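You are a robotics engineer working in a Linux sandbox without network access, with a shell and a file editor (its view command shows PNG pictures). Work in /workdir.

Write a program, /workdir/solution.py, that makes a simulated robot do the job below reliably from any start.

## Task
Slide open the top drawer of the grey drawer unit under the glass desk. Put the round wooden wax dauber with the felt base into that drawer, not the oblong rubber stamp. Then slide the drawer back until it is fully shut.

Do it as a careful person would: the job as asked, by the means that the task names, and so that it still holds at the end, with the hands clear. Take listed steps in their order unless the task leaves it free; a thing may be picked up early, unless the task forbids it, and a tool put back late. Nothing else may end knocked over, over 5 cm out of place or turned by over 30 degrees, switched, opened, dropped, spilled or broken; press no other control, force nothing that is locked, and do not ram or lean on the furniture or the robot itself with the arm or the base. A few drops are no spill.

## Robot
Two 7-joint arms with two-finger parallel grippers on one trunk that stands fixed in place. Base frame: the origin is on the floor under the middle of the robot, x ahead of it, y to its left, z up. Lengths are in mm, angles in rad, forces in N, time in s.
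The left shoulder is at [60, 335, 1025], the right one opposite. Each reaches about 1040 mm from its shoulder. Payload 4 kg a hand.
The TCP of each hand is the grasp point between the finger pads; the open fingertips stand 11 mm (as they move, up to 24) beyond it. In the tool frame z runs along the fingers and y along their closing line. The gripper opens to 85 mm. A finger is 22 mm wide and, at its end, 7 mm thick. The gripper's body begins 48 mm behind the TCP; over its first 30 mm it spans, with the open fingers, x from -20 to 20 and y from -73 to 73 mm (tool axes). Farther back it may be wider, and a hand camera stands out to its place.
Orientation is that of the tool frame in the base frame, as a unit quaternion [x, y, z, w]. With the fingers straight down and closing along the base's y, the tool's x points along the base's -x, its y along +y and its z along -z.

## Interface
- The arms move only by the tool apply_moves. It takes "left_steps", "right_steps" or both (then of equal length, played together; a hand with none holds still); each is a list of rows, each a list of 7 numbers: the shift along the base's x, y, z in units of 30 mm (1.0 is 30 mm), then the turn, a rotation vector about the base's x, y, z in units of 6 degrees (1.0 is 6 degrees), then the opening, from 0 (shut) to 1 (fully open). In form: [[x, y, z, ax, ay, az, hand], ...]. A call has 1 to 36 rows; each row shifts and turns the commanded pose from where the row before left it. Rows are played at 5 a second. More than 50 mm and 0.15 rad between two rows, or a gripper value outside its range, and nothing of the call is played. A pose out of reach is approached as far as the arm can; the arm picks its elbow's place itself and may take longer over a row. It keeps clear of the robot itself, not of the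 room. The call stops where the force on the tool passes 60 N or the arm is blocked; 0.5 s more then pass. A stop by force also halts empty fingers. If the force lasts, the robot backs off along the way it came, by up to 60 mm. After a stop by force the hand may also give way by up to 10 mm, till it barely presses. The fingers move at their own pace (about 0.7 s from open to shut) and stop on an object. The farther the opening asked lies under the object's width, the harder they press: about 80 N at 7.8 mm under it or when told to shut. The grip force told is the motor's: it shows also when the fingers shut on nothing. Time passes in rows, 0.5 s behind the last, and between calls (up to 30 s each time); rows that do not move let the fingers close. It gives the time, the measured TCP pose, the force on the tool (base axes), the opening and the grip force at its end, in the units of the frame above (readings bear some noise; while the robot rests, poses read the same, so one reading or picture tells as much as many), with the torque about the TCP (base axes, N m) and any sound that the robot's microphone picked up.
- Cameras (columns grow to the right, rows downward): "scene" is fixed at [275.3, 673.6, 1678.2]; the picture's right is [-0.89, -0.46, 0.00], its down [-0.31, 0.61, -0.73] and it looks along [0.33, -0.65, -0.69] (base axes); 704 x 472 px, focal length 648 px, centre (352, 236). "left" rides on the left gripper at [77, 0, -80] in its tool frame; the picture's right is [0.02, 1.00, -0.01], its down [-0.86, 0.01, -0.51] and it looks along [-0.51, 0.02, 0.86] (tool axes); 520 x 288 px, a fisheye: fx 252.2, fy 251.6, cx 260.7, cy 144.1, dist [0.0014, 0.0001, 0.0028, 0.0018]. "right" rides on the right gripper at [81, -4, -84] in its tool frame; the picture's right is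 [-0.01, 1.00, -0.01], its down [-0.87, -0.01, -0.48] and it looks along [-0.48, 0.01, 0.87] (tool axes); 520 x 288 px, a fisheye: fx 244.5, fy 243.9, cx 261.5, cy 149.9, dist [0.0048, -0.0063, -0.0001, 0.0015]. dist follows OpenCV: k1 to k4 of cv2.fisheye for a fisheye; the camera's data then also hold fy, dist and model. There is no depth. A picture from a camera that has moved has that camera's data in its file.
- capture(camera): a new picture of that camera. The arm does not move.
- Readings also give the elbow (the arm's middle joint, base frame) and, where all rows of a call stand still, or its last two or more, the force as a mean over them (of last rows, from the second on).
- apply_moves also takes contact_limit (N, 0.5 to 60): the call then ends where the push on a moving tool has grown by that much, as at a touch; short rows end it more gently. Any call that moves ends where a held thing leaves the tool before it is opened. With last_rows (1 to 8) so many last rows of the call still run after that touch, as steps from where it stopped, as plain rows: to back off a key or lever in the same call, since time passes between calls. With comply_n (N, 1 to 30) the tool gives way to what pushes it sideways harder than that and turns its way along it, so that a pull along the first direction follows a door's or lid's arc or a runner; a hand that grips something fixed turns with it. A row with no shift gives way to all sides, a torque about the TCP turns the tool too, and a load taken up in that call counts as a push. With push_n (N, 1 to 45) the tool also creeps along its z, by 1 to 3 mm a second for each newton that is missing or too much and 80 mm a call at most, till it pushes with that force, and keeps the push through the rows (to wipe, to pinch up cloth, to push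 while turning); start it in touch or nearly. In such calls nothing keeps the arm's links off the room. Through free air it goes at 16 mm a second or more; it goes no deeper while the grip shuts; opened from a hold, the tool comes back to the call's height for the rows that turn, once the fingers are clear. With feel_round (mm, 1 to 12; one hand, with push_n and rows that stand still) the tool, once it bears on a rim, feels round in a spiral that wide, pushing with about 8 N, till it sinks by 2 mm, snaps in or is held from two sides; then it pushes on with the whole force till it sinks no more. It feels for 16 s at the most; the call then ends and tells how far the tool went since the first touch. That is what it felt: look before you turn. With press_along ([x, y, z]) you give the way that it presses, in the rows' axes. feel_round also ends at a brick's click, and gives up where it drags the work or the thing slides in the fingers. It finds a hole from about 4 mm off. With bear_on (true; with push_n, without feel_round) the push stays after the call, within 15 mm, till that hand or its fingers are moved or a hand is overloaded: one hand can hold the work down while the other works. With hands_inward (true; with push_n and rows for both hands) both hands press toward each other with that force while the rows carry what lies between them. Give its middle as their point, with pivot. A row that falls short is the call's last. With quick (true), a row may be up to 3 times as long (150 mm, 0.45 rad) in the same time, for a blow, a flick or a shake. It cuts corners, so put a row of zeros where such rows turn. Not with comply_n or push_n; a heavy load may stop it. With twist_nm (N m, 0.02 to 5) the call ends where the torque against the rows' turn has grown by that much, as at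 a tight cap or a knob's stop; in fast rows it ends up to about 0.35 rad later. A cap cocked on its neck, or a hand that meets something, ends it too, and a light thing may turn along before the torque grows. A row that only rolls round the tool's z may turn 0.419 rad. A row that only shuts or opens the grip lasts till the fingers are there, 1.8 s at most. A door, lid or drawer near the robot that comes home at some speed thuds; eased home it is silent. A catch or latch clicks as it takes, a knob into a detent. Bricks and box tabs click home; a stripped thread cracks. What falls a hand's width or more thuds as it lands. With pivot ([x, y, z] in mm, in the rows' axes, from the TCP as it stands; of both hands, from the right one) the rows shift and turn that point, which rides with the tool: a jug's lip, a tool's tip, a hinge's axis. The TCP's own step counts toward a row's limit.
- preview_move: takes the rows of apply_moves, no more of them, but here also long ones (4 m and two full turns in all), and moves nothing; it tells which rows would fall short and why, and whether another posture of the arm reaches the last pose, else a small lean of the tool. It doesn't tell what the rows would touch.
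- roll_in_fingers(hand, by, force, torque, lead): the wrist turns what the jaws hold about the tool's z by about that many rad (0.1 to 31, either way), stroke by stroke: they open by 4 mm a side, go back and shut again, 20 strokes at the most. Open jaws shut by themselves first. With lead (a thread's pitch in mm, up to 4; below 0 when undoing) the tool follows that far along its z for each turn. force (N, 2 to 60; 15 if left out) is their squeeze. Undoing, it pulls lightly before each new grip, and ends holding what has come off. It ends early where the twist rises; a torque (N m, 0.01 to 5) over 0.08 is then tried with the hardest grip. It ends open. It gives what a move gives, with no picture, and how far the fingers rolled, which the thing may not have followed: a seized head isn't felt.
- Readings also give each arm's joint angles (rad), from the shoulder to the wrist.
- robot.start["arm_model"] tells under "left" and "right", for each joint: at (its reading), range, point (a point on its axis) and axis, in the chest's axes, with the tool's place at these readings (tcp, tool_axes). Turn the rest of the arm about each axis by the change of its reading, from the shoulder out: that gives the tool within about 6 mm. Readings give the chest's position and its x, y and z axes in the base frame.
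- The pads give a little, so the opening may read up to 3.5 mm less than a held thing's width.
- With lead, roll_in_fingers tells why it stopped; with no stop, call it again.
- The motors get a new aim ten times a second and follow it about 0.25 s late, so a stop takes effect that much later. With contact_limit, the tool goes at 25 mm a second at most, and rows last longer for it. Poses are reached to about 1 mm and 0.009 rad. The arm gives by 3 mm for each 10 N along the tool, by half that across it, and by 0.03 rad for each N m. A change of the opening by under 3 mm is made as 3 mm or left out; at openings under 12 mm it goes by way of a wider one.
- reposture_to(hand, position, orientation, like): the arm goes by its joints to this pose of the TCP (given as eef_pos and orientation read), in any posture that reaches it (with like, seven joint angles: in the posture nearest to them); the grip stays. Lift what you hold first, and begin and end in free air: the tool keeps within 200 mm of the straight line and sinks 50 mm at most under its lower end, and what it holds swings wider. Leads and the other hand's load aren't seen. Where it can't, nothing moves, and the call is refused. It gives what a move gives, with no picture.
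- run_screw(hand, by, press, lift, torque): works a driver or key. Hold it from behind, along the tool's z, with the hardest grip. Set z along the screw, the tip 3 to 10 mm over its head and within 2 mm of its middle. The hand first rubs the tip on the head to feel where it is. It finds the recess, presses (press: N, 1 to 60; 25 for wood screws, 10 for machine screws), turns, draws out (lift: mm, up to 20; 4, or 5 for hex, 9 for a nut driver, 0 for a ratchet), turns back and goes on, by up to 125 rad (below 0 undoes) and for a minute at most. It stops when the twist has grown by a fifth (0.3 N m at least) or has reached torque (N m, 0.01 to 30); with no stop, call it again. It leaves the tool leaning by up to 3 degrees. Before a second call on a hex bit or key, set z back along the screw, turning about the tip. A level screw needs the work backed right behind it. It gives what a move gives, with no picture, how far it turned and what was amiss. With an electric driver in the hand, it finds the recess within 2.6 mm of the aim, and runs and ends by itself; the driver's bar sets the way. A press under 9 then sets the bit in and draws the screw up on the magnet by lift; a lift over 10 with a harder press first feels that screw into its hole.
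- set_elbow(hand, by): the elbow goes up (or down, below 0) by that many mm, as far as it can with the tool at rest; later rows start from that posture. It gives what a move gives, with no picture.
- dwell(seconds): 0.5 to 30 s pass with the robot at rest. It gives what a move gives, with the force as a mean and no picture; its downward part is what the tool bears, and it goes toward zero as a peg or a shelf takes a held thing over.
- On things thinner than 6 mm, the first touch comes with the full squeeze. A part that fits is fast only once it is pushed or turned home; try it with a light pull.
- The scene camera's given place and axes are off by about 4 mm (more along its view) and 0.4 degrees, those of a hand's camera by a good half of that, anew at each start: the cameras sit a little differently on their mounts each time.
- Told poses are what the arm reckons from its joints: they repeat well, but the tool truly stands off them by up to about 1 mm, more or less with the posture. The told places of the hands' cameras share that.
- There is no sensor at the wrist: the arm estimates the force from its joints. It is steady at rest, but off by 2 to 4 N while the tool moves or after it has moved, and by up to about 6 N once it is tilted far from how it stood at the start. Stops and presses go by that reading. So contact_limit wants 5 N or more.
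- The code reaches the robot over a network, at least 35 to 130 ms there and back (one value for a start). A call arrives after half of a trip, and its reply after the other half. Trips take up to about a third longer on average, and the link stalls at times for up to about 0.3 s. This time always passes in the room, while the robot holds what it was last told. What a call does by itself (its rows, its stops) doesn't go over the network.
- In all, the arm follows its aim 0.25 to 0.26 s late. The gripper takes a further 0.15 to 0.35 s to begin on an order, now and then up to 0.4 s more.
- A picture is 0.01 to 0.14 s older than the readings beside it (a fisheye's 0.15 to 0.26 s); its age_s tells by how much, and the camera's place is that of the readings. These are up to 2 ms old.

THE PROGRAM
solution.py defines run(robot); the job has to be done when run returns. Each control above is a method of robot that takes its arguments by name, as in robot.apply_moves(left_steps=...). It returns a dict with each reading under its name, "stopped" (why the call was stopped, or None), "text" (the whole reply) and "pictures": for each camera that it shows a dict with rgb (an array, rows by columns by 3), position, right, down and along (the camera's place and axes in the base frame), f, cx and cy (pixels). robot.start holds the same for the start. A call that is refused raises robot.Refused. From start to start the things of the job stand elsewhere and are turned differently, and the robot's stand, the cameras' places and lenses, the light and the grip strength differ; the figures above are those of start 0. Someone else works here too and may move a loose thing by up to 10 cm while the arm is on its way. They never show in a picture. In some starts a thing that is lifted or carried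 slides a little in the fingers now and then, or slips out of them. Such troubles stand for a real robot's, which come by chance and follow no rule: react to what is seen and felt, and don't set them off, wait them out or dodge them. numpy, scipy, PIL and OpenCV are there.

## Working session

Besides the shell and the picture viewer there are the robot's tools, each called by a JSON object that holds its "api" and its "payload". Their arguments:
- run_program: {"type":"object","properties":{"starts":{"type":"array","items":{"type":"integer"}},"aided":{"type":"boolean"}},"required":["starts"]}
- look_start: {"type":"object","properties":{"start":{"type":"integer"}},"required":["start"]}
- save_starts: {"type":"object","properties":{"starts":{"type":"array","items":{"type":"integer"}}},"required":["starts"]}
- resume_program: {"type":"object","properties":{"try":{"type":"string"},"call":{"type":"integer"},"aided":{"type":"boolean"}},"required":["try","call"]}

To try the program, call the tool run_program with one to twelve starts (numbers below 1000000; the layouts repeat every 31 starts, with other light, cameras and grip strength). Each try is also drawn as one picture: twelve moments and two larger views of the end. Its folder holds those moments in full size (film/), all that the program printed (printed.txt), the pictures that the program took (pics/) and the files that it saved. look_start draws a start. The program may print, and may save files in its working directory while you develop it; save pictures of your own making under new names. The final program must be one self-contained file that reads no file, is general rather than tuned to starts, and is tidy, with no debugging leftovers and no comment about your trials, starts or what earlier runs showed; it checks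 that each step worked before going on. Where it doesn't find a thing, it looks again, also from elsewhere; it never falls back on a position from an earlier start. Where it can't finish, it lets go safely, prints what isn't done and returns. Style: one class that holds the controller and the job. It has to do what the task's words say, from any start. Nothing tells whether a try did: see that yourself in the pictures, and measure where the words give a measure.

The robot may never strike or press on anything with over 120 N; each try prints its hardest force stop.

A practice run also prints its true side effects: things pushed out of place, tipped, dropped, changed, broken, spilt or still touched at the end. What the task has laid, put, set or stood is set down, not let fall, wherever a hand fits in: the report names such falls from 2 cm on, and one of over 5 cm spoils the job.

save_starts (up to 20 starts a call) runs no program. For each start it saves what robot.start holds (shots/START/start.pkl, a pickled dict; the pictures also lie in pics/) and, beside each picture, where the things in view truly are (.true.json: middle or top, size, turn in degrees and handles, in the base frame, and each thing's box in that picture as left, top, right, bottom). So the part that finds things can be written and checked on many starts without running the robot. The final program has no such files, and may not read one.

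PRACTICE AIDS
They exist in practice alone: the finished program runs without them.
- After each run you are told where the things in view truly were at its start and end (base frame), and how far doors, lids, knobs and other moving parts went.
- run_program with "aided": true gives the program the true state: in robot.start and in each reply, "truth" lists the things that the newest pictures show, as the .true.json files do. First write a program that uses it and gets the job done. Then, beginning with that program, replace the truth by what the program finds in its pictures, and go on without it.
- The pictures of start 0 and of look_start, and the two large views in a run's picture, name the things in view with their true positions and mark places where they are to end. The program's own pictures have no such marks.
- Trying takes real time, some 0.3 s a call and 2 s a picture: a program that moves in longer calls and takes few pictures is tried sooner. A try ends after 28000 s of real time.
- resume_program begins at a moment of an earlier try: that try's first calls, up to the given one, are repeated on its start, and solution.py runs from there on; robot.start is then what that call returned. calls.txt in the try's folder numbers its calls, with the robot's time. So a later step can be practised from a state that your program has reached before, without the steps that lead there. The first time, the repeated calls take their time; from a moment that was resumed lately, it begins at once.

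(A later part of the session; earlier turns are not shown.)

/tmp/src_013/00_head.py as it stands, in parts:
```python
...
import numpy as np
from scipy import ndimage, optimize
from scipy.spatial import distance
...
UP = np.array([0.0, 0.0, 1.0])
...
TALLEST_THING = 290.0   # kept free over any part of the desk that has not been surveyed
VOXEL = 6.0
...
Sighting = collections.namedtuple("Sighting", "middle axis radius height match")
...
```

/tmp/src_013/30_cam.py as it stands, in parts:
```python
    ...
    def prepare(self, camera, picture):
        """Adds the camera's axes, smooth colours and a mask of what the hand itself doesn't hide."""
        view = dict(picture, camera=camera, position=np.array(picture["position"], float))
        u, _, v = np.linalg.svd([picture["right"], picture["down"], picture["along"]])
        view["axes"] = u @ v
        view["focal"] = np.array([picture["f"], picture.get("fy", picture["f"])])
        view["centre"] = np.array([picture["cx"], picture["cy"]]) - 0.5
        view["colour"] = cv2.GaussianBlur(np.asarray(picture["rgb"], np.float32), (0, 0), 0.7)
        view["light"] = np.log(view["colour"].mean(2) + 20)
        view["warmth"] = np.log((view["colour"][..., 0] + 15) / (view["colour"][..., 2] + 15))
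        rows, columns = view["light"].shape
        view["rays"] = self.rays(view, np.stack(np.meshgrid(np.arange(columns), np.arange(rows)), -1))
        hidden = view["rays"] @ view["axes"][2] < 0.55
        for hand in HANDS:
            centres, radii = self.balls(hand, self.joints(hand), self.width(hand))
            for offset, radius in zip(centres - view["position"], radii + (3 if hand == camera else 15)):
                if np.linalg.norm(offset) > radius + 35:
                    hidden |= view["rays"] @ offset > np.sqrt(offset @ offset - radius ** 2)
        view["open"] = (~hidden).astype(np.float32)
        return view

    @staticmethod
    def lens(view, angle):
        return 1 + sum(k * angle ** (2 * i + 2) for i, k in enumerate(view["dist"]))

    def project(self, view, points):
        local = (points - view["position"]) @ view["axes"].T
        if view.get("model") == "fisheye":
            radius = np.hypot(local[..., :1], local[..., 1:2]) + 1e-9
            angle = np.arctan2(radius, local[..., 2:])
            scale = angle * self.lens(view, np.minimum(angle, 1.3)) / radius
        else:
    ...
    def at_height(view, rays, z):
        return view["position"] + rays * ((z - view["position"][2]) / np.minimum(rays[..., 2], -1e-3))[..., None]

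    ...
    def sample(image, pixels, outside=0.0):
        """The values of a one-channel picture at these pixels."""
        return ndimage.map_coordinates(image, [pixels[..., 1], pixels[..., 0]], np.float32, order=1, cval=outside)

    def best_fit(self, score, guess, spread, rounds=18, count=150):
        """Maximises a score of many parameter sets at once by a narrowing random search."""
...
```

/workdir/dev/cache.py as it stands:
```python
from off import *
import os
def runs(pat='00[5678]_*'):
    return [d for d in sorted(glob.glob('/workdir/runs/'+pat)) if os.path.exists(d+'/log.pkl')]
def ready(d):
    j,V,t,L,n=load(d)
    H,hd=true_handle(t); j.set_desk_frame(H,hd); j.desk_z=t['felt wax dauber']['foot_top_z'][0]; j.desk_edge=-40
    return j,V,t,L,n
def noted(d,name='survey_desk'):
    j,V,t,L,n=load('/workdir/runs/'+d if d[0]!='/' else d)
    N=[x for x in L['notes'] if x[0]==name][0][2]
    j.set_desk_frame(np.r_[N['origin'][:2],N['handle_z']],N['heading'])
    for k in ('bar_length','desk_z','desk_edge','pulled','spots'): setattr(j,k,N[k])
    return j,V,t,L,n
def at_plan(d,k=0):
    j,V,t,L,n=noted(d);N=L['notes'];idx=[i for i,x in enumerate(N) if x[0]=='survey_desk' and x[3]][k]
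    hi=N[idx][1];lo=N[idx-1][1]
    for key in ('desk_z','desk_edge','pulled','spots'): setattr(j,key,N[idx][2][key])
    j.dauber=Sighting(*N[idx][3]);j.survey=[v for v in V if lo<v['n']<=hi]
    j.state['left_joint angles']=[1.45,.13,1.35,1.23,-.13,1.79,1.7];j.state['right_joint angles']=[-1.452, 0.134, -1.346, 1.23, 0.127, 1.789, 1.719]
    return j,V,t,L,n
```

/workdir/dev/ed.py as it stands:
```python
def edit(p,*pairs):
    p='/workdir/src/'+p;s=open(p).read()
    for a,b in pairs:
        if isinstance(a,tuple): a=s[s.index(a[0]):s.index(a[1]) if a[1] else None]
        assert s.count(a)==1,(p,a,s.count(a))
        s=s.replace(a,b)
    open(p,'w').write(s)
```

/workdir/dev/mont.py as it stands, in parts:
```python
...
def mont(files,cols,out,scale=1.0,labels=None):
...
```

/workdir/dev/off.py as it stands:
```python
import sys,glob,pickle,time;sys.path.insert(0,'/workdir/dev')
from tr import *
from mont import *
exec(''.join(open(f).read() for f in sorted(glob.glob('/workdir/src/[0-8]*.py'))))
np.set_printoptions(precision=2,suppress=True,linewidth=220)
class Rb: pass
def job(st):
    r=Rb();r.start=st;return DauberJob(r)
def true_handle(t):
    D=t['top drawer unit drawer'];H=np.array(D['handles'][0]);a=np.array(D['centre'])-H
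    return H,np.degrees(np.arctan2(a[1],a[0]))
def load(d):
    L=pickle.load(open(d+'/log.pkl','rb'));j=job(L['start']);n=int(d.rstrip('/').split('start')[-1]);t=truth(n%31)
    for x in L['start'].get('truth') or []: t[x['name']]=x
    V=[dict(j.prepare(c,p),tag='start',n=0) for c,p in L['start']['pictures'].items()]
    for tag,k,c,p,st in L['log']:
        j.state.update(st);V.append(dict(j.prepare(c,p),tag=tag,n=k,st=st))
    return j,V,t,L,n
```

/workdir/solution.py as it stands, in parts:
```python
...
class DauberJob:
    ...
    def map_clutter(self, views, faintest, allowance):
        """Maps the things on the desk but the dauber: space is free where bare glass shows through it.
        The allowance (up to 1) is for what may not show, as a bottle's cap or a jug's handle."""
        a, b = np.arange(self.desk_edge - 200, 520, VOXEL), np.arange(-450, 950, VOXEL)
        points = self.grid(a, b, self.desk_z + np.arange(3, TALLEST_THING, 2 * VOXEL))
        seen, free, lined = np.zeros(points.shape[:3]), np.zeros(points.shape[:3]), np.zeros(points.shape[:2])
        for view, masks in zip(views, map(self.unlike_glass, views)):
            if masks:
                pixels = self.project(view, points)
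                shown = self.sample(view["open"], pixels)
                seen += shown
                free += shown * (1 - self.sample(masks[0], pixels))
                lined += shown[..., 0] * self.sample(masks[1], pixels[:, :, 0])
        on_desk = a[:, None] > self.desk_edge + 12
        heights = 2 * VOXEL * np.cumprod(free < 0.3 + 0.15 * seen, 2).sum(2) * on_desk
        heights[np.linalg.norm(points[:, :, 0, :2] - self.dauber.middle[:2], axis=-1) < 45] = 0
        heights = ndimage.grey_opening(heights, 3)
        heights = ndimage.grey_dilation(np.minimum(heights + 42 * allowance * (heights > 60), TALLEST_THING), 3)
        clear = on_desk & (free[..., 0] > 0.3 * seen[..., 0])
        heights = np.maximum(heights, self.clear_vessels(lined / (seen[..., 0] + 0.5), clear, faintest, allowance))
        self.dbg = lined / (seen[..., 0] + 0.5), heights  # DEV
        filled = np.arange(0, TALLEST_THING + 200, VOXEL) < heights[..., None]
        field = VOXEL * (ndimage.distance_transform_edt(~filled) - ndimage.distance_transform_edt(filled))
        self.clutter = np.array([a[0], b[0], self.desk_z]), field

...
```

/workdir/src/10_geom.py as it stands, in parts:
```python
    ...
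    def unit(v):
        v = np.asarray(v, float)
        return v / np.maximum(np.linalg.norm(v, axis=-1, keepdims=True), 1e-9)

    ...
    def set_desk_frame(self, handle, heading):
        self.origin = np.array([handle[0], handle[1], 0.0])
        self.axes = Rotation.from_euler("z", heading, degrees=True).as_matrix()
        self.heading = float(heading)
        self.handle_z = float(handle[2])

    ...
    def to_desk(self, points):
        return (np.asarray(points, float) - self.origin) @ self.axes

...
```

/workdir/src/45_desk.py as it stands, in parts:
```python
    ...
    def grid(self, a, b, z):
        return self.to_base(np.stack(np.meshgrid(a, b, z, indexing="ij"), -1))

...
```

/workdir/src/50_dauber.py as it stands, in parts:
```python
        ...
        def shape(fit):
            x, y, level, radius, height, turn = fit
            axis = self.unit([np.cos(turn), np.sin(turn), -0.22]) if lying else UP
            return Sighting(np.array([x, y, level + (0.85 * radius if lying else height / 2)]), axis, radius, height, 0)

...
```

View /workdir/dev/o.png

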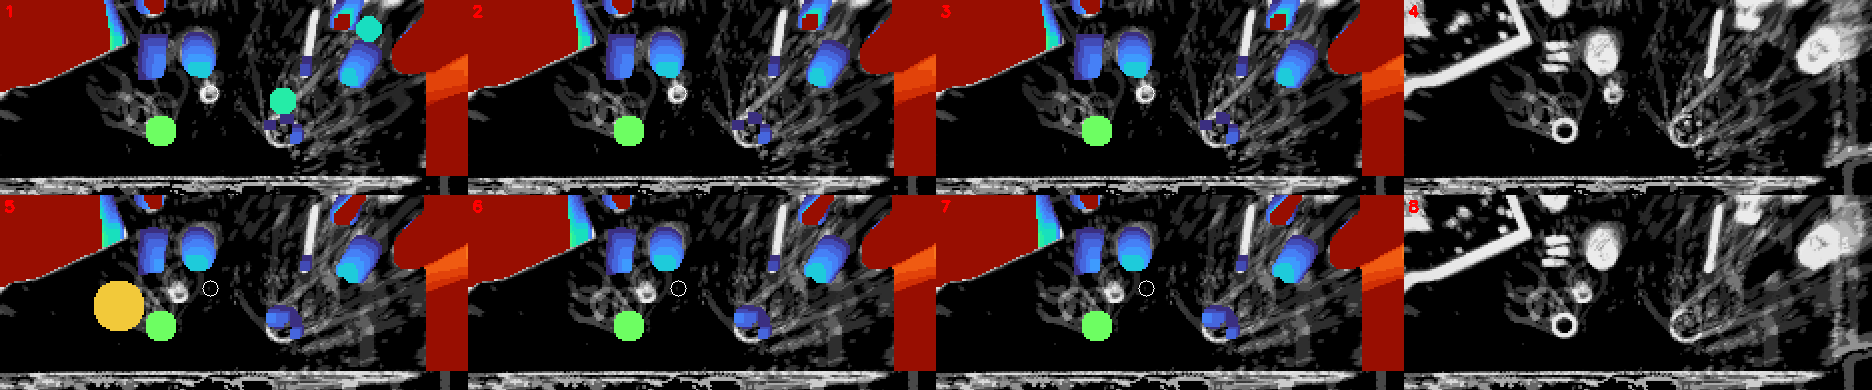

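```bash
cd /workdir/dev && cat > mksv.py <<'E'
from cache import *
import io,contextlib
os.makedirs('/tmp/sv',exist_ok=True)
for d in sum([runs(p) for p in sys.argv[1:]],[]):
    try: j,V,t,L,n=noted(d)
    except Exception as e: continue
    N=L['notes'];last=None
    for k,idx in enumerate([i for i,x in enumerate(N) if x[0]=='survey_desk' and x[3]]):
        hi=N[idx][1];lo=N[idx-1][1];U=[v for v in V if lo<v['n']<=hi]
        if len(U)<5 or (last is not None and np.allclose(last,N[idx][3][0])): continue
        last=N[idx][3][0]
        raw=[(c,p,st) for tag,m,c,p,st in L['log'] if lo<m<=hi]
        st={a:b for a,b in L['start'].items()}
        pickle.dump(dict(start=st,raw=raw,note=N[idx][2],dauber=N[idx][3],truth={**t,**L['truth']}),open(f"/tmp/sv/{os.path.basename(d).replace('_start','_')}_{k}.pkl",'wb'))
E
cat > sv.py <<'E'
from cache import *
def names(): return sorted(os.path.basename(f)[:-4] for f in glob.glob('/tmp/sv/*.pkl'))
def sv(name):
    S=pickle.load(open(f'/tmp/sv/{name}.pkl','rb'));st=dict(S['start']);pics=st['pictures']
    class P(dict):
        def items(s): return []
    st['pictures']=P(pics);j=job(st);N=S['note']
    j.set_desk_frame(np.r_[N['origin'][:2],N['handle_z']],N['heading'])
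    for k in ('bar_length','desk_z','desk_edge','pulled','spots'): setattr(j,k,N[k])
    if name<'015': j.desk_z-=5
    for c,p,s in S['raw']: j.state.update(s);j.survey.append(j.prepare(c,p))
    j.dauber=Sighting(*S['dauber'])
    j.state['left_joint angles']=[1.45,.13,1.35,1.23,-.13,1.79,1.7];j.state['right_joint angles']=[-1.452, 0.134, -1.346, 1.23, 0.127, 1.789, 1.719]
    return j,S['truth']
E
time python3 mksv.py '009_*' '01*'; ls /tmp/sv | tr '\n' ' '
python3 - <<'E'
from sv import *
ims=[];lab=[];seen=set()
for n in names():
    s=n.split('_')[1]
    if s in seen: continue
    seen.add(s);S=pickle.load(open(f'/tmp/sv/{n}.pkl','rb'));ims.append(np.ascontiguousarray(S['raw'][1][1]['rgb'][:230,:,::-1]));lab.append(s)
mont(ims,5,'o.png',0.7,lab)
E
```

```text
009_0_0.pkl 009_24_0.pkl 010_10_0.pkl 010_1_0.pkl 010_20_0.pkl 010_21_0.pkl 010_22_0.pkl 010_26_0.pkl 010_4_0.pkl 010_9_0.pkl 011_64_0.pkl 011_64_1.pkl 011_64_2.pkl 011_64_3.pkl 011_64_4.pkl 011_64_6.pkl 011_67_0.pkl 011_69_0.pkl 011_73_0.pkl 011_76_0.pkl 011_77_0.pkl 011_78_0.pkl 011_78_1.pkl 011_79_0.pkl 011_80_0.pkl 011_87_0.pkl 011_89_0.pkl 013_1013_0.pkl 013_1014_0.pkl 013_1014_1.pkl 013_101_0.pkl 013_101_1.pkl 013_106_0.pkl 013_64_0.pkl 013_65_0.pkl 013_65_2.pkl 013_90_0.pkl 013_90_1.pkl 013_91_0.pkl 013_92_0.pkl 013_93_0.pkl 013_99_0.pkl 014_105_0.pkl 014_105_1.pkl 014_105_2.pkl 014_106_0.pkl 014_106_1.pkl 014_69_0.pkl 014_69_1.pkl 014_73_0.pkl 014_73_1.pkl 014_73_2.pkl 014_76_0.pkl 014_76_1.pkl 014_76_2.pkl 014_77_0.pkl 014_77_1.pkl 014_77_2.pkl 014_89_0.pkl 014_89_1.pkl 014_89_2.pkl 014_91_0.pkl 014_91_1.pkl 015_125_0.pkl 015_127_0.pkl 015_128_0.pkl 015_133_0.pkl 015_133_1.pkl 015_134_0.pkl 015_136_0.pkl 015_143_0.pkl 015_144_0.pkl 015_144_1.pkl 015_146_0.pkl 015_147_0.pkl 015_148_0.pkl 015_150_0.pkl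 
real	0m40.105s
user	0m39.300s
sys	0m0.915s
```

View /workdir/dev/o.png

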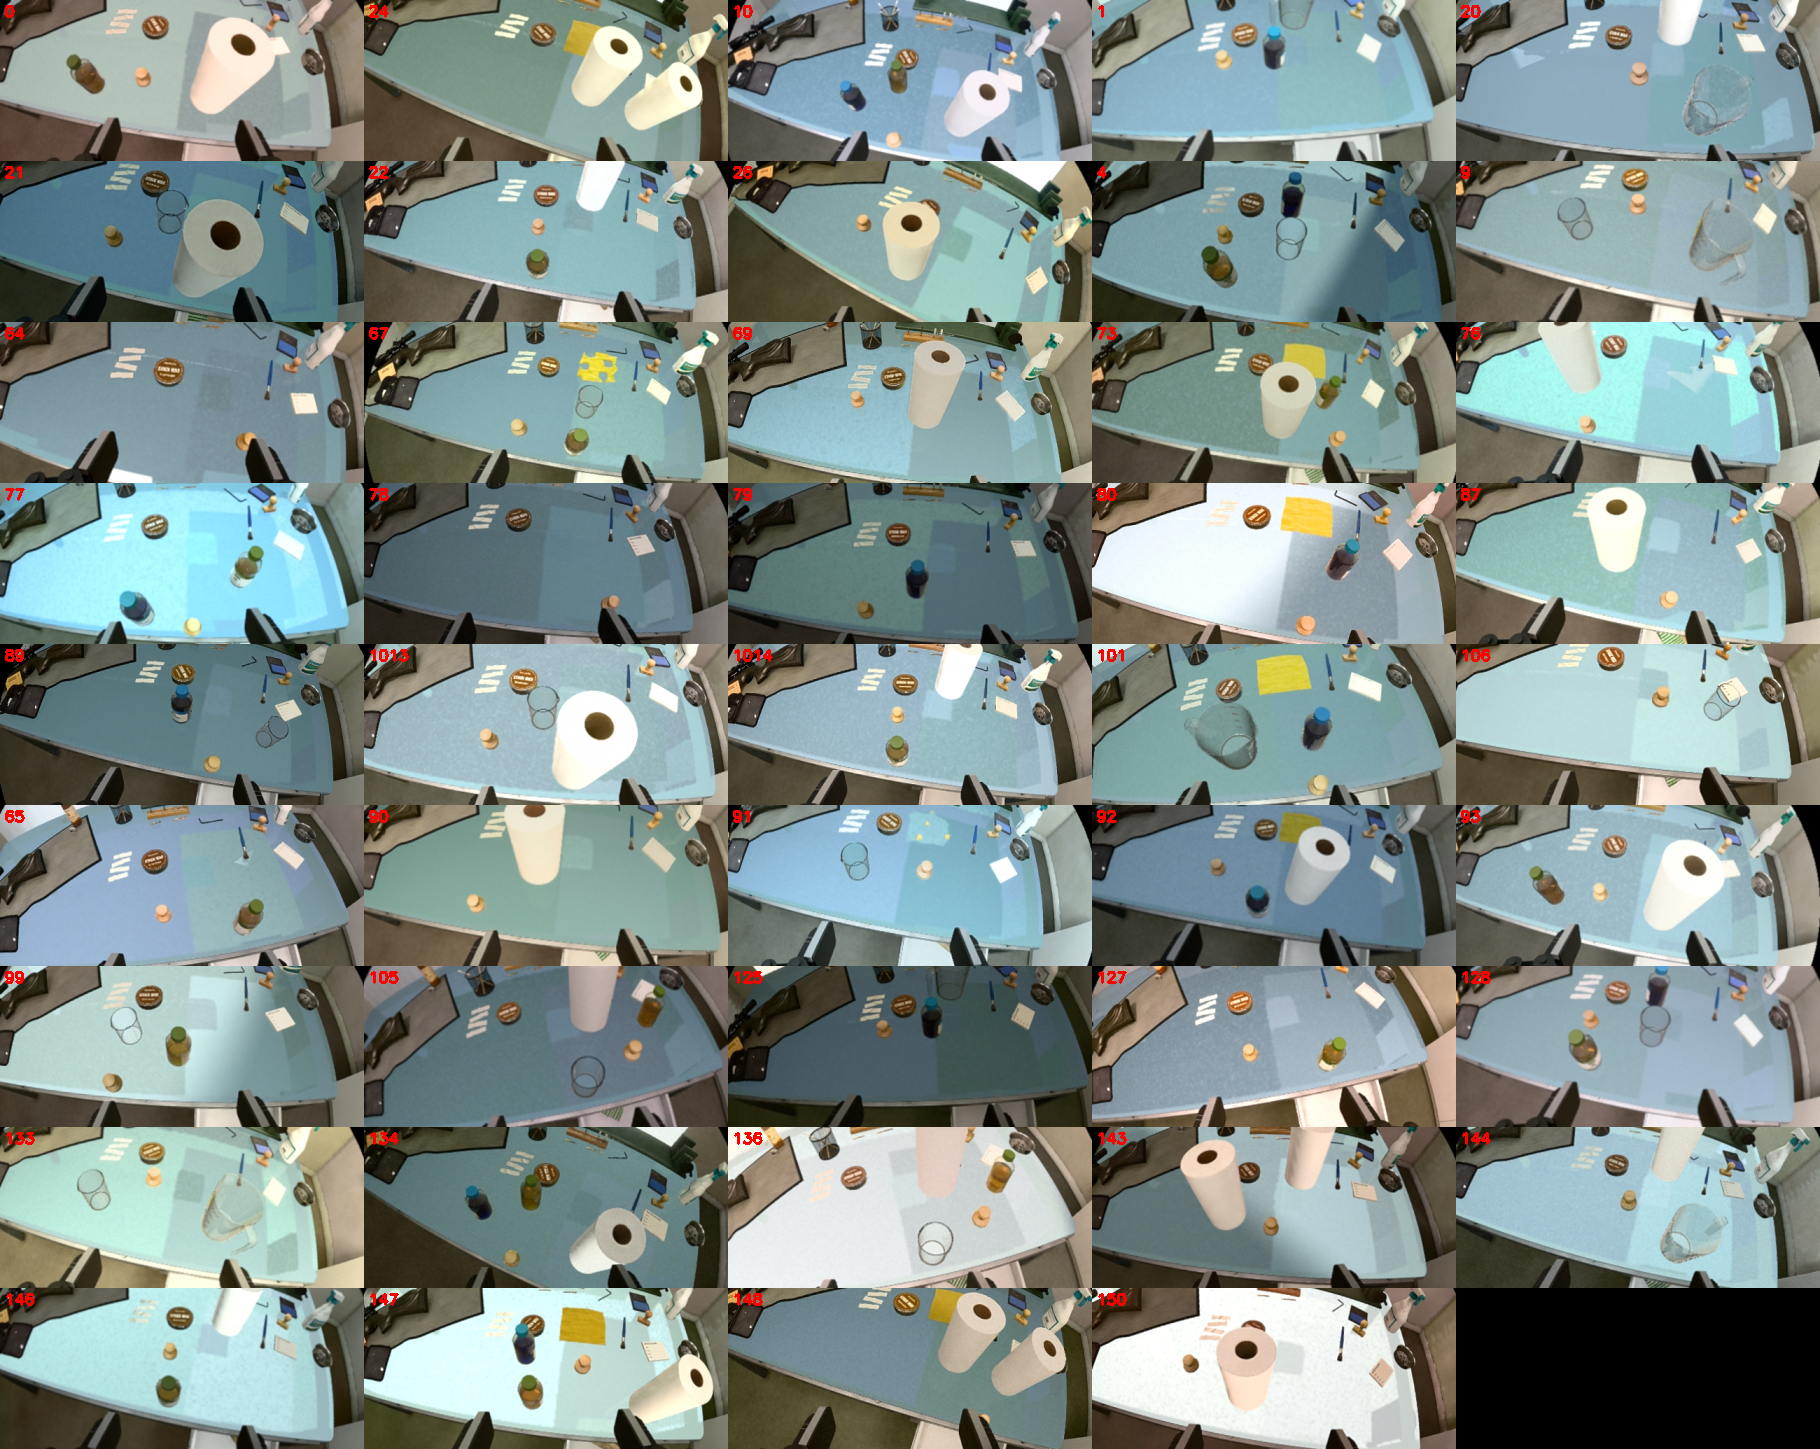

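```bash
cd /workdir/dev && cat > t_ves.py <<'E'
from sv import *
from scipy import signal
from multiprocessing import Pool
def grain(light):
    slope = ndimage.sobel(light,1) + 1j*ndimage.sobel(light,0)
    energy = ndimage.gaussian_filter(np.abs(slope)**2, 1.0)
    return ndimage.gaussian_filter(slope**2, 1.0)/(energy + K*np.percentile(energy,35)+1e-3)
K=4
def traced(j,views,curves):
    total,weight=0,0.5
    for v in views:
        px=j.project(v,curves(v) if callable(curves) else curves);mid=(px[...,1:,:]+px[...,:-1,:])/2;tg=np.diff(px,axis=-2)@[1,-1j]
        seen=j.sample(v['open'],mid);g=j.sample(v['g'].real,mid)+1j*j.sample(v['g'].imag,mid)
        total=total-seen*(g*np.exp(2j*np.angle(tg))).real;weight=weight+seen
    return total/weight
an=np.linspace(0,2*np.pi,25);circle=np.c_[np.cos(an),np.sin(an),0*an]
def parts(j,views,F):
    foot=F[:,None,:3];top=foot+F[:,None,5:6]*UP;r0=F[:,None,3:4];r1=F[:,None,4:5]
    def sides(v):
        side=j.unit(np.cross(foot-v['position'],UP))*np.array([-1,1])[:,None]
        return np.linspace(foot+r0*side,top+r1*side,9,axis=2)
    return np.stack([traced(j,views,foot+r0*circle).mean(1),traced(j,views,top+r1*circle).mean(1),traced(j,views,sides).mean((1,2))],1)
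def find(j):
    views=j.survey;C=3.
    P=j.grid(np.arange(j.desk_edge,460,C),np.arange(-350,800,C),[j.desk_z+3])[:,:,0]
    G=0;W=0.5
    for v in views:
        v['g']=grain(v['light']);px=j.project(v,P);s=ndimage.minimum_filter(j.sample(v['open'],px),5)
        # carry the direction over to the plane
        g=j.sample(v['g'].real,px)+1j*j.sample(v['g'].imag,px);n=np.sqrt(g);z=px@[1,-1j]
        m=(n*np.gradient(z,axis=1)).real+1j*(n*np.gradient(z,axis=0)).real
        G=G+s*np.abs(g)*np.exp(2j*np.angle(m));W=W+s
    G=G/W;y,x=np.mgrid[-24:25,-24:25]*C;radii=np.arange(24,64,2);S=[]
    for r in radii:
        ring=np.exp(-((np.hypot(x,y)-r)/2)**2);S.append(signal.fftconvolve(G,ring/ring.sum()*np.exp(-2j*np.arctan2(y,x)),'same').real)
    best=np.max(S,0);pk=(best==ndimage.maximum_filter(best,21))&(best>0.12)
    out=[]
    for i in np.argsort(-best[pk])[:10]:
        p=P[pk][i];r=radii[np.argmax(S,0)[pk][i]]
        F=np.array([[*p,r,r*f,h] for f in np.arange(1,1.5,.06) for h in range(66,210,4)])
        sc=lambda F:parts(j,views,F).sum(1)
        f=j.best_fit(sc,F[np.argmax(sc(F))],[2,2,2,2,2,3],6,60)
        out.append((best[pk][i],f,parts(j,views,f[None])[0]))
    return out
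def one(n):
    j,t=sv(n);t0=time.time();o=find(j)
    s=f"{n} L{int(n.split('_')[1])%31} {time.time()-t0:.0f}s"
    for b,f,p in sorted(o,key=lambda x:-x[2].min())[:4]:
        nm=[k.split()[-1][:4] for k,x in t.items() if np.linalg.norm(np.array(x['centre'][:2])-f[:2])<45 and 'drawer' not in k][:1]
        d=j.to_desk(f[:3]);s+=" | %s(%d,%d) r%d %d h%d  %d: %d %d %d"%(''.join(nm),d[0],d[1],f[3],f[4],f[5],100*b,*(100*p))
    return s
if __name__=='__main__':
    ns=[n for n in names() if n.endswith('_0') and (len(sys.argv)>1 or int(n.split('_')[1])%31 in (1,4,5,6,8,9,12,13,20,21,27,29))]
    with Pool(2) as p:
        for s in p.imap(one,ns): print(s,flush=True)
E
time python3 t_ves.py
```

```text
multiprocessing.pool.RemoteTraceback: 
"""
Traceback (most recent call last):
  File "/workdir/dev/t_ves.py", line 49, in one
    nm=[k.split()[-1][:4] for k,x in t.items() if np.linalg.norm(np.array(x['centre'][:2])-f[:2])<45 and 'drawer' not in k][:1]
                                                                          ~^^^^^^^^^^
KeyError: 'centre'
"""

The above exception was the direct cause of the following exception:

Traceback (most recent call last):
  File "/workdir/dev/t_ves.py", line 55, in <module>
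    for s in p.imap(one,ns): print(s,flush=True)
             ~~~~~~^^^^^^^^
KeyError: 'centre'

real	0m1.586s
user	0m2.439s
sys	0m0.252s
```

```bash
cd /workdir/dev && sed -i "s/for k,x in t.items() if np.linalg/for k,x in t.items() if 'centre' in x and np.linalg/" t_ves.py && time python3 t_ves.py 2>&1 | cut -c1-210
```

```text
010_1_0 L1 1s | cap(197,235) r26 28 h66  42: 36 52 81 | swab(456,399) r36 33 h77  49: 55 35 75 | clot(358,164) r44 50 h76  40: 36 23 75 | dish(337,-183) r43 55 h44  52: 30 17 62
010_20_0 L20 1s | lid(314,360) r44 38 h41  57: 53 61 70 | jug(74,105) r50 62 h162  54: 57 39 63 | (176,281) r28 19 h59  44: 45 72 35 | (337,-264) r53 56 h46  55: 50 24 50
010_21_0 L21 1s | beak(157,281) r32 38 h111  57: 54 45 55 | (75,417) r24 18 h52  47: 48 39 57 | (341,-287) r53 66 h212  40: 36 51 14 | (-31,-313) r22 15 h152  29: 27 31 13
010_4_0 L4 1s | beak(146,242) r31 37 h105  64: 65 60 60 | cap(37,396) r32 31 h73  53: 54 65 85 | lid(273,376) r38 39 h36  53: 43 72 82 | cap(286,250) r29 30 h80  42: 37 54 84
010_9_0 L9 1s | beak(137,466) r34 39 h104  72: 71 63 70 | jug(134,101) r52 63 h156  43: 43 32 71 | (344,-273) r49 58 h45  48: 41 16 43 | (305,35) r14 36 h116  27: 36 11 13
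011_67_0 L5 1s | (413,414) r39 37 h82  64: 60 52 82 | (128,190) r27 34 h89  64: 61 61 47 | cap(7,209) r29 28 h63  29: 29 56 73 | (303,-215) r46 46 h39  43: 20 43 46
011_89_0 L27 1s | (130,22) r29 34 h93  65: 64 63 62 | (468,415) r40 36 h88  37: 46 59 79 | (150,293) r30 26 h70  36: 36 69 63 | (311,318) r41 57 h121  41: 37 17 12
013_1013_0 L21 1s | (155,282) r33 33 h107  59: 56 45 52 | daub(74,417) r24 15 h60  36: 32 42 32 | roll(24,189) r59 59 h69  35: 34 15 74 | (337,-290) r54 82 h210  36: 32 43 10
013_101_0 L8 1s | (94,345) r49 63 h148  67: 68 46 67 | (100,140) r27 29 h73  49: 44 55 87 | (303,370) r42 62 h130  46: 50 14 10 | (294,-96) r67 52 h60  42: 47 9 26
013_106_0 L13 1s | (188,-1) r34 36 h105  72: 72 61 68 | daub(195,172) r28 19 h57  56: 39 41 59 | (339,346) r54 51 h154  53: 56 30 19 | (376,-36) r61 96 h64  27: 27 15 15
013_91_0 L29 1s | (124,366) r31 34 h96  69: 68 67 78 | (449,434) r42 38 h89  48: 55 53 76 | (348,-195) r45 50 h37  51: 40 42 62 | (314,317) r45 42 h140  50: 48 26 10
013_99_0 L6 1s | (159,407) r31 35 h93  71: 70 63 70 | daub(5,435) r27 18 h48  66: 63 61 64 | cap(96,259) r30 30 h70  53: 52 57 89 | (293,365) r38 42 h40  60: 44 62 62
014_105_0 L12 1s | beak(41,186) r33 39 h100  69: 70 72 71 | cap(206,-68) r29 30 h73  53: 47 59 86 | lid(327,369) r45 41 h36  57: 39 64 70 | (428,637) r23 88 h56  25: 23 18 35
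014_106_0 L13 1s | daub(184,-1) r34 36 h104  73: 71 63 68 | (191,172) r28 18 h52  47: 47 54 39 | lid(338,346) r54 50 h153  50: 51 29 19 | glov(371,-33) r57 95 h63  26: 28 19 18
014_89_0 L27 1s | beak(132,23) r29 34 h94  67: 66 63 61 | (471,420) r40 38 h90  37: 47 58 81 | (19,178) r20 16 h48  50: 41 73 41 | cap(150,293) r30 26 h69  35: 36 70 63
014_91_0 L29 1s | beak(123,366) r31 35 h95  67: 65 68 78 | swab(448,436) r43 38 h88  49: 55 56 78 | dish(353,-194) r46 56 h41  51: 37 30 60 | lid(309,318) r45 42 h139  50: 51 26 9
015_125_0 L1 1s | (465,387) r35 33 h78  43: 64 50 72 | (207,231) r28 25 h67  49: 46 54 86 | (362,157) r41 52 h134  41: 41 42 55 | (338,-195) r42 57 h44  55: 32 26 61
015_128_0 L4 1s | (150,236) r34 39 h101  58: 57 63 70 | cap(44,391) r34 33 h66  44: 44 62 75 | (356,-267) r47 65 h41  50: 38 29 53 | (292,245) r29 31 h77  34: 29 53 69
015_133_0 L9 1s | (131,470) r35 40 h107  77: 77 68 78 | (130,104) r52 64 h155  48: 46 38 73 | (350,-278) r48 74 h69  54: 47 11 33 | (299,-108) r39 47 h71  38: 34 10 14
015_136_0 L12 1s | beak(49,183) r33 37 h101  63: 72 69 64 | (214,-73) r31 30 h75  52: 47 51 86 | (31,743) r50 68 h94  20: 16 17 28 | (352,-32) r35 41 h102  22: 16 16 20
015_144_0 L20 1s | (321,352) r44 36 h44  57: 52 52 66 | daub(181,276) r28 19 h56  49: 46 57 47 | (75,104) r50 64 h161  57: 56 35 67 | (349,475) r42 40 h148  28: 31 19 10
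real	0m9.227s
user	0m16.891s
sys	0m0.492s
```

```bash
cd /workdir/dev && cat > t_jug.py <<'E'
from t_ves import *
ims=[];lab=[]
for n in ['010_20_0','010_9_0','013_101_0','013_101_1','015_125_0','010_1_0','015_133_0','015_133_1','015_144_0','015_144_1']:
    j,t=sv(n)
    for b,f,p in find(j):
        if p.min()>0.2 and f[5]>85 and (f[5]>125 or f[3]<36):
            ph=np.radians(np.arange(0,360,3));way=np.c_[np.cos(ph),np.sin(ph),0*ph];rho=np.arange(20,65,3.)
            lo=f[:3]+way[:,None]*(rho[:,None]+f[4]-6)+0.35*f[5]*UP;hi=f[:3]+way[:,None]*(rho[:,None]+f[4])+0.8*f[5]*UP
            S=traced(j,j.survey,np.linspace(lo,hi,9,axis=2)).mean(-1);S=ndimage.gaussian_filter(S,1.5,mode=('wrap','nearest'))
            i,k=np.unravel_index(S.argmax(),S.shape);far=np.abs((np.arange(120)-i+60)%120-60)>10
            print(n,f[3:].round(),p,'handle',3*i,rho[k],S.max().round(2),S[far].max().round(2))
            if f[5]>125 and n[-1]=='0' and len(ims)<18:
              for v in j.survey[1:]:
                P=f[:3]+70*UP;c=j.project(v,P);r=int(150*v['f']/np.linalg.norm(P-v['position']))
                im=cv2.resize(cv2.getRectSubPix(np.ascontiguousarray(v['rgb'][...,::-1]),(2*r,2*r),tuple(map(float,c))),(330,330),interpolation=cv2.INTER_CUBIC)
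                for q in np.vstack([f[:3]+f[3]*circle[::2],f[:3]+f[5]*UP+f[4]*circle[::2],lo[i,k],hi[i,k]]):
                    u=(j.project(v,q)-c)*165/r+164.5;cv2.circle(im,tuple(u.round().astype(int).tolist()),1,(0,0,255),-1)
                ims.append(im);lab.append(n)
mont(ims,5,'o.png',1,lab)
E
python3 t_jug.py
```

```text
010_20_0 [ 51.  62. 162.] [0.57 0.39 0.63] handle 168 62.0 0.33 0.28
010_9_0 [ 34.  39. 104.] [0.72 0.64 0.71] handle 207 20.0 0.45 0.24
010_9_0 [ 52.  64. 156.] [0.43 0.33 0.72] handle 204 44.0 0.38 0.27
013_101_0 [ 50.  64. 148.] [0.68 0.46 0.67] handle 90 20.0 0.32 0.26
013_101_1 [ 50.  64. 148.] [0.69 0.41 0.7 ] handle 93 20.0 0.35 0.23
015_125_0 [ 41.  52. 134.] [0.42 0.42 0.56] handle 126 41.0 0.39 0.18
015_133_0 [ 36.  41. 108.] [0.78 0.68 0.78] handle 207 20.0 0.45 0.26
015_133_0 [ 52.  65. 155.] [0.47 0.38 0.74] handle 207 41.0 0.38 0.32
015_133_1 [ 35.  40. 107.] [0.79 0.71 0.78] handle 210 20.0 0.31 0.3
015_133_1 [ 53.  64. 156.] [0.48 0.36 0.71] handle 210 44.0 0.37 0.32
015_144_0 [ 51.  64. 161.] [0.57 0.36 0.67] handle 159 62.0 0.32 0.27
015_144_1 [ 50.  64. 164.] [0.66 0.36 0.66] handle 162 62.0 0.29 0.27
```

View /workdir/dev/o.png

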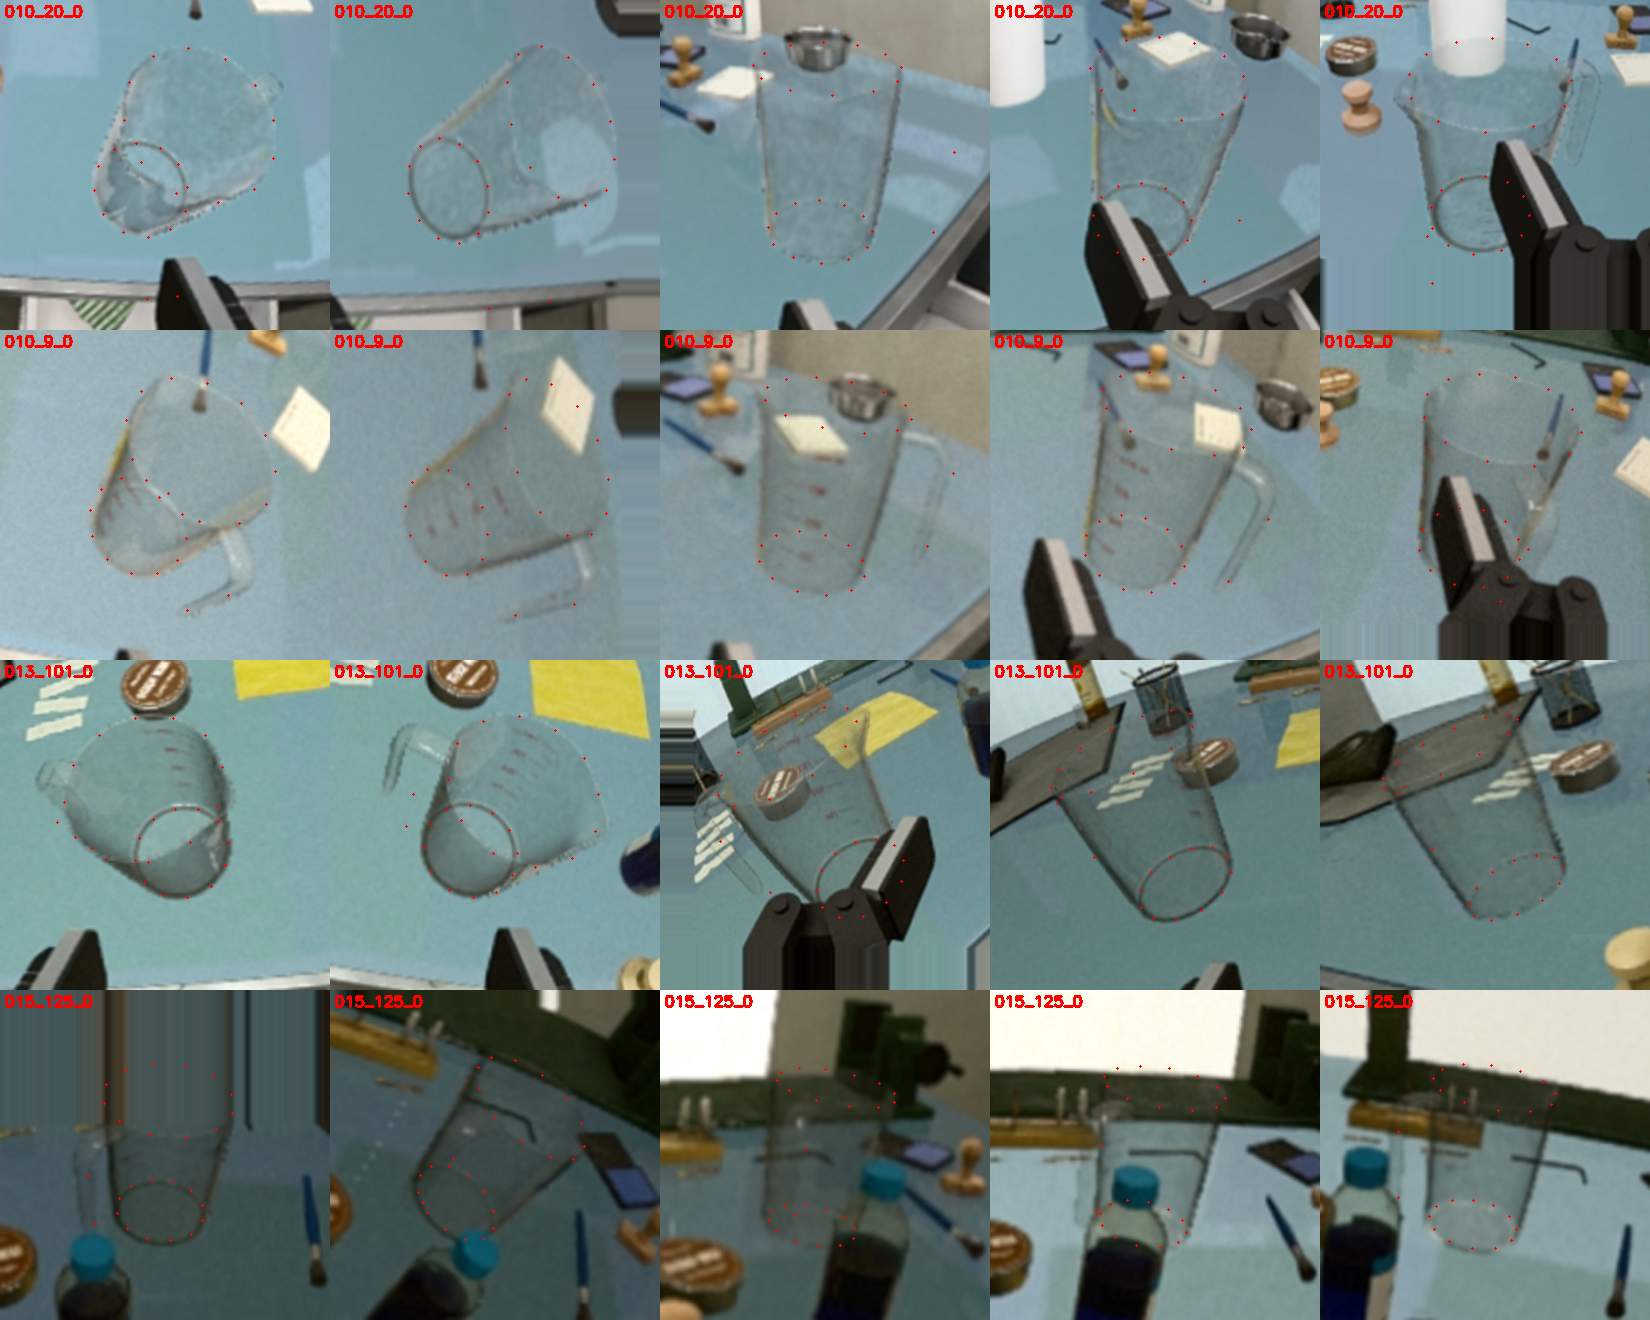

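```bash
cd /workdir && cp -r src /tmp/src_015 && cat > src/47_clutter.py <<'E'

    def traced(self, views, curves):
        """How well edges run along curves of points (up to 1); each view comes with its own curves."""
        total, weight = 0.0, 0.5
        for view, points in zip(views, curves):
            pixels = self.project(view, points)
            middles, ways = (pixels[..., 1:, :] + pixels[..., :-1, :]) / 2, np.diff(pixels, axis=-2) @ [1, 1j]
            seen = self.sample(view["open"], middles)
            total -= seen * (self.sample(view["grain"], middles) * np.exp(-2j * np.angle(ways))).real
            weight += seen
        return (total / weight).mean(-1)

    def vessel_outline(self, views, fits):
        """How well base, rim and sides show for each fit: a foot's x, y and z, both radii and a height."""
        angles = np.linspace(0, 2 * np.pi, 25)
        circle = np.column_stack([np.cos(angles), np.sin(angles), 0 * angles])
        foot, base, rim, height = np.split(fits[:, None], [3, 4, 5], -1)
        top = foot + height * UP
        asides = [self.unit(np.cross(foot - view["position"], UP)) * [[-1], [1]] for view in views]
        sides = [np.linspace(foot + base * aside, top + rim * aside, 9, axis=2) for aside in asides]
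        return np.column_stack([self.traced(views, itertools.repeat(foot + base * circle)),
                                self.traced(views, itertools.repeat(top + rim * circle)),
                                self.traced(views, sides).mean(1)])

    def rings_on_desk(self, views):
        """Middles and radii of the clearest circles that the views share on the desk top."""
        points = self.grid(np.arange(self.desk_edge, 460, 3), np.arange(-350, 800, 3), [self.desk_z + 3])[:, :, 0]
        grain, weight = 0.0, 0.5
        for view in views:
            pixels = self.project(view, points)
            seen = ndimage.minimum_filter(self.sample(view["open"], pixels), 5)
            grain, weight = grain + seen * self.grain(self.sample(view["light"], pixels)), weight + seen
        y, x = 3 * np.mgrid[-24:25, -24:25]
        radii = np.arange(24, 64, 2)
        rings = np.exp(-((np.hypot(x, y) - radii[:, None, None]) / 2) ** 2 - 2j * np.arctan2(y, x))
        scores = np.array([signal.fftconvolve(grain / weight, ring / np.abs(ring).sum(), "same").real for ring in rings])
        best = scores.max(0)
        peaks = best == ndimage.maximum_filter(best, 21)
        order = np.argsort(-best[peaks])[:14]
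        return zip(points[peaks][order], radii[scores.argmax(0)[peaks][order]])

    def round_things(self, views):
        """Foot, radius and height of the round things on the desk; of clear vessels only that outline shows."""
        def score(fits):
            return self.vessel_outline(views, fits).sum(1)

        things = []
        for foot, radius in self.rings_on_desk(views):
            guesses = np.array([[*foot, radius, flare * radius, height]
                                for flare in np.arange(1, 1.4, 0.06) for height in range(66, 210, 4)])
            fit = self.best_fit(score, guesses[np.argmax(score(guesses))], [2, 2, 2, 2, 2, 3], 6, 60)
            self.dbg2 = getattr(self, 'dbg2', []) + [(fit, self.vessel_outline(views, fit[None])[0])]  # DEV
            if (self.vessel_outline(views, fit[None]) > [0.2, 0.18, 0.35]).all():
                things.append((fit[:3], max(fit[3:5]), fit[5]))
        return things

    def solid_mask(self, view):
        """What is unlike the desk's glass in a view, or None if too little of the desk shows."""
        warmth, light = cv2.GaussianBlur(view["warmth"], (0, 0), 1.2), view["light"]
        a, b, _ = np.moveaxis(self.to_desk(self.at_height(view, view["rays"], self.desk_z)), -1, 0)
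        glass = (a > self.desk_edge + 10) & (a < 300) & (b > -280) & (b < 750) & (view["open"] > 0)
        if glass.sum() < 3000:
            return None
        glass &= warmth <= np.percentile(warmth[glass], 60)
        warmer, lighter = warmth - np.median(warmth[glass]), light - np.median(light[glass])
        solid = (warmer > 0.07 + 0.3 * abs(np.median(warmth[glass]))) | (warmer < -0.35) | (lighter < -0.7)
        solid |= (view["colour"][..., 0] > 249) & (lighter > 0.03)
        return cv2.morphologyEx(np.float32(solid), cv2.MORPH_CLOSE, np.ones((7, 7)))

    def map_clutter(self, views, allowance):
        """Maps the things on the desk but the dauber: space is free where bare glass shows through it.
        The allowance (up to 1) is for what may not show, as a bottle's cap or a jug's handle."""
        a, b = np.arange(self.desk_edge - 200, 520, VOXEL), np.arange(-450, 950, VOXEL)
        points = self.grid(a, b, self.desk_z + np.arange(3, TALLEST_THING, 2 * VOXEL))
        seen, free = np.zeros((2, *points.shape[:3]))
        for view, solid in zip(views, map(self.solid_mask, views)):
            if solid is not None:
                pixels = self.project(view, points)
                shown = self.sample(view["open"], pixels)
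                seen += shown
                free += shown * (1 - self.sample(solid, pixels))

        def away(place):
            return np.linalg.norm(points[:, :, 0, :2] - place[:2], axis=-1)

        heights = 2 * VOXEL * np.cumprod(free < 0.3 + 0.15 * seen, 2).sum(2)
        heights = ndimage.grey_opening(heights * (a[:, None] > self.desk_edge + 12) * (away(self.dauber.middle) > 45), 3)
        heights = ndimage.grey_dilation(np.minimum(heights + 42 * allowance * (heights > 60), TALLEST_THING), 3)
        for foot, radius, height in self.round_things(views):
            if np.linalg.norm((foot - self.dauber.middle)[:2]) > 30:
                handle = (15 + 40 * allowance) * (radius > 46 and height > 110)
                heights = np.maximum(heights, (away(foot) < radius + 5 + handle) * (height + 5))
        self.dbg = 0 * heights, heights  # DEV
        filled = np.arange(0, TALLEST_THING + 200, VOXEL) < heights[..., None]
        field = VOXEL * (ndimage.distance_transform_edt(~filled) - ndimage.distance_transform_edt(filled))
        self.clutter = np.array([a[0], b[0], self.desk_z]), field
E
cd dev && python3 - <<'E'
from ed import edit
edit('00_head.py',("from scipy import ndimage, optimize","from scipy import ndimage, optimize, signal"))
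edit('30_cam.py',
("""        rows, columns = view["light"].shape
""","""        view["grain"] = self.grain(view["light"])
        rows, columns = view["light"].shape
"""),
("""    @staticmethod
    def lens(""",'''    @staticmethod
    def grain(light):
        """For each pixel a complex number: its size (up to 1) tells how plain an edge is there,
        its angle is twice that of the edge's normal."""
        slope = ndimage.sobel(light, 1) + 1j * ndimage.sobel(light, 0)
        energy = ndimage.gaussian_filter(np.abs(slope) ** 2, 1)
        return ndimage.gaussian_filter(slope ** 2, 1) / (energy + 4 * np.percentile(energy, 35) + 1e-3)

    @staticmethod
    def lens('''),
("[pixels[..., 1], pixels[..., 0]], np.float32, order=1","[pixels[..., 1], pixels[..., 0]], order=1"))
E
cat > t_ves2.py <<'E'
from sv import *
from multiprocessing import Pool
def one(n):
    j,t=sv(n);t0=time.time();j.round_things(j.survey)
    s=f"L{int(n.split('_')[1])%31:02} {n}"
    for i,(f,p) in enumerate(j.dbg2):
        d=j.to_desk(f[:3]);ok=(p>[.2,.18,.35]).all()
        if f[5]>84 and d[0]<400 and (p>[.15,.13,.25]).all(): s+=" | %s#%d(%d,%d) r%d %d h%d: %d %d %d"%('' if ok else 'no',i,d[0],d[1],f[3],f[4],f[5],*(100*p))
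    return s
if __name__=='__main__':
    with Pool(2) as p:
        for s in sorted(p.map(one,[n for n in names() if '011_64' not in n])): print(s)
E
time python3 t_ves2.py
```

```text
L00 009_0_0 | no#13(-7,559) r54 56 h109: 18 23 44
L00 013_93_0
L01 010_1_0
L01 015_125_0 | #5(365,156) r39 52 h134: 43 42 53
L02 013_64_0
L03 013_65_0
L03 013_65_2 | no#11(18,4) r37 41 h84: 17 15 26
L03 015_127_0
L04 010_4_0 | #0(146,242) r31 38 h106: 65 60 62
L04 015_128_0 | #0(150,236) r31 39 h101: 60 63 64
L05 011_67_0 | #0(128,190) r27 34 h89: 61 61 47
L06 013_99_0 | #0(158,407) r32 35 h93: 69 64 70
L07 011_69_0 | no#4(191,201) r53 51 h207: 33 15 68
L07 014_69_0 | no#4(187,201) r52 50 h209: 31 15 65
L07 014_69_1
L08 013_101_0 | #0(95,345) r48 63 h149: 69 46 66
L08 013_101_1 | #0(95,348) r49 63 h147: 69 40 69
L09 010_9_0 | #0(137,466) r34 39 h104: 71 63 70 | #2(134,101) r52 63 h156: 43 33 71
L09 015_133_0 | #0(131,470) r35 40 h103: 77 68 77 | #3(130,104) r52 64 h155: 46 38 73
L09 015_133_1 | #0(132,471) r35 39 h107: 78 71 77 | #3(131,103) r52 64 h155: 48 35 70
L10 010_10_0 | #4(72,122) r53 52 h203: 35 57 70 | no#11(351,821) r11 49 h98: 23 28 26
L10 015_134_0 | #5(70,117) r52 51 h204: 38 70 72
L11 011_73_0 | #6(86,233) r53 52 h200: 29 57 65
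L11 014_73_0 | #6(80,236) r53 51 h200: 29 59 63
L11 014_73_1 | #5(81,235) r52 51 h203: 28 59 66
L11 014_73_2 | #5(81,235) r53 52 h201: 28 59 67
L12 014_105_0 | #0(42,187) r36 38 h100: 67 73 76
L12 014_105_1 | #0(40,189) r32 37 h101: 73 72 67
L12 014_105_2 | #0(41,188) r31 39 h102: 73 70 66
L12 015_136_0 | #0(48,181) r32 38 h98: 71 69 64
L13 013_106_0 | #0(188,-1) r34 36 h106: 72 61 68
L13 014_106_0 | #0(185,-1) r34 36 h104: 72 63 68
L13 014_106_1 | #0(186,-3) r34 36 h105: 73 58 64
L14 011_76_0 | no#6(8,-306) r21 12 h150: 23 13 26
L14 014_76_0
L14 014_76_1
L14 014_76_2
L15 011_77_0
L15 014_77_0 | no#2(-24,229) r25 27 h174: 50 17 25
L15 014_77_1
L15 014_77_2
L16 011_78_0
L16 011_78_1
L17 011_79_0
L18 011_80_0 | no#0(329,363) r47 41 h97: 58 17 26
L19 015_143_0
L20 010_20_0 | #1(74,105) r49 62 h159: 55 39 62
L20 015_144_0 | #0(75,104) r50 64 h160: 56 35 67
L20 015_144_1 | #0(76,105) r49 64 h162: 65 35 65
L21 010_21_0 | #0(155,281) r31 37 h109: 55 44 52
L21 013_1013_0 | #0(157,281) r33 34 h105: 54 45 54
L22 010_22_0 | #1(329,148) r52 49 h197: 46 32 80
L22 013_1014_0 | #2(337,154) r52 49 h196: 41 33 72
L22 013_1014_1 | #2(339,153) r53 49 h198: 43 32 72 | no#11(320,59) r38 37 h97: 18 23 40
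L22 015_146_0 | #6(309,147) r40 37 h199: 30 55 56 | no#13(300,64) r37 35 h102: 16 18 37
L23 015_147_0 | no#8(45,-28) r52 51 h195: 32 15 69
L24 009_24_0 | #1(155,-29) r49 50 h202: 40 61 72 | #3(174,136) r50 50 h201: 36 60 72
L24 015_148_0 | #0(158,-25) r50 50 h203: 43 63 74 | #1(175,140) r50 50 h203: 42 73 75
L25 011_87_0 | #0(123,310) r53 53 h206: 39 45 76
L26 010_26_0 | #4(99,290) r54 52 h200: 34 61 76
L26 015_150_0 | #6(88,289) r53 52 h204: 25 69 63
L27 011_89_0 | #0(129,22) r30 34 h94: 63 62 62
L27 014_89_0 | #0(132,23) r29 35 h92: 66 63 61
L27 014_89_1 | #0(133,21) r30 35 h95: 66 61 64
L27 014_89_2 | #0(133,22) r30 35 h91: 67 62 65
L28 013_90_0
L28 013_90_1 | no#2(332,-261) r52 73 h109: 38 24 26 | no#5(329,349) r42 42 h90: 28 14 27
L29 013_91_0 | #0(124,366) r31 35 h97: 68 67 78
L29 014_91_0 | #0(123,366) r31 35 h96: 66 68 78
L29 014_91_1 | #0(122,366) r31 35 h94: 66 68 77
L30 013_92_0 | #10(110,161) r41 39 h194: 27 41 43
real	0m32.652s
user	1m3.336s
sys	0m0.927s
```

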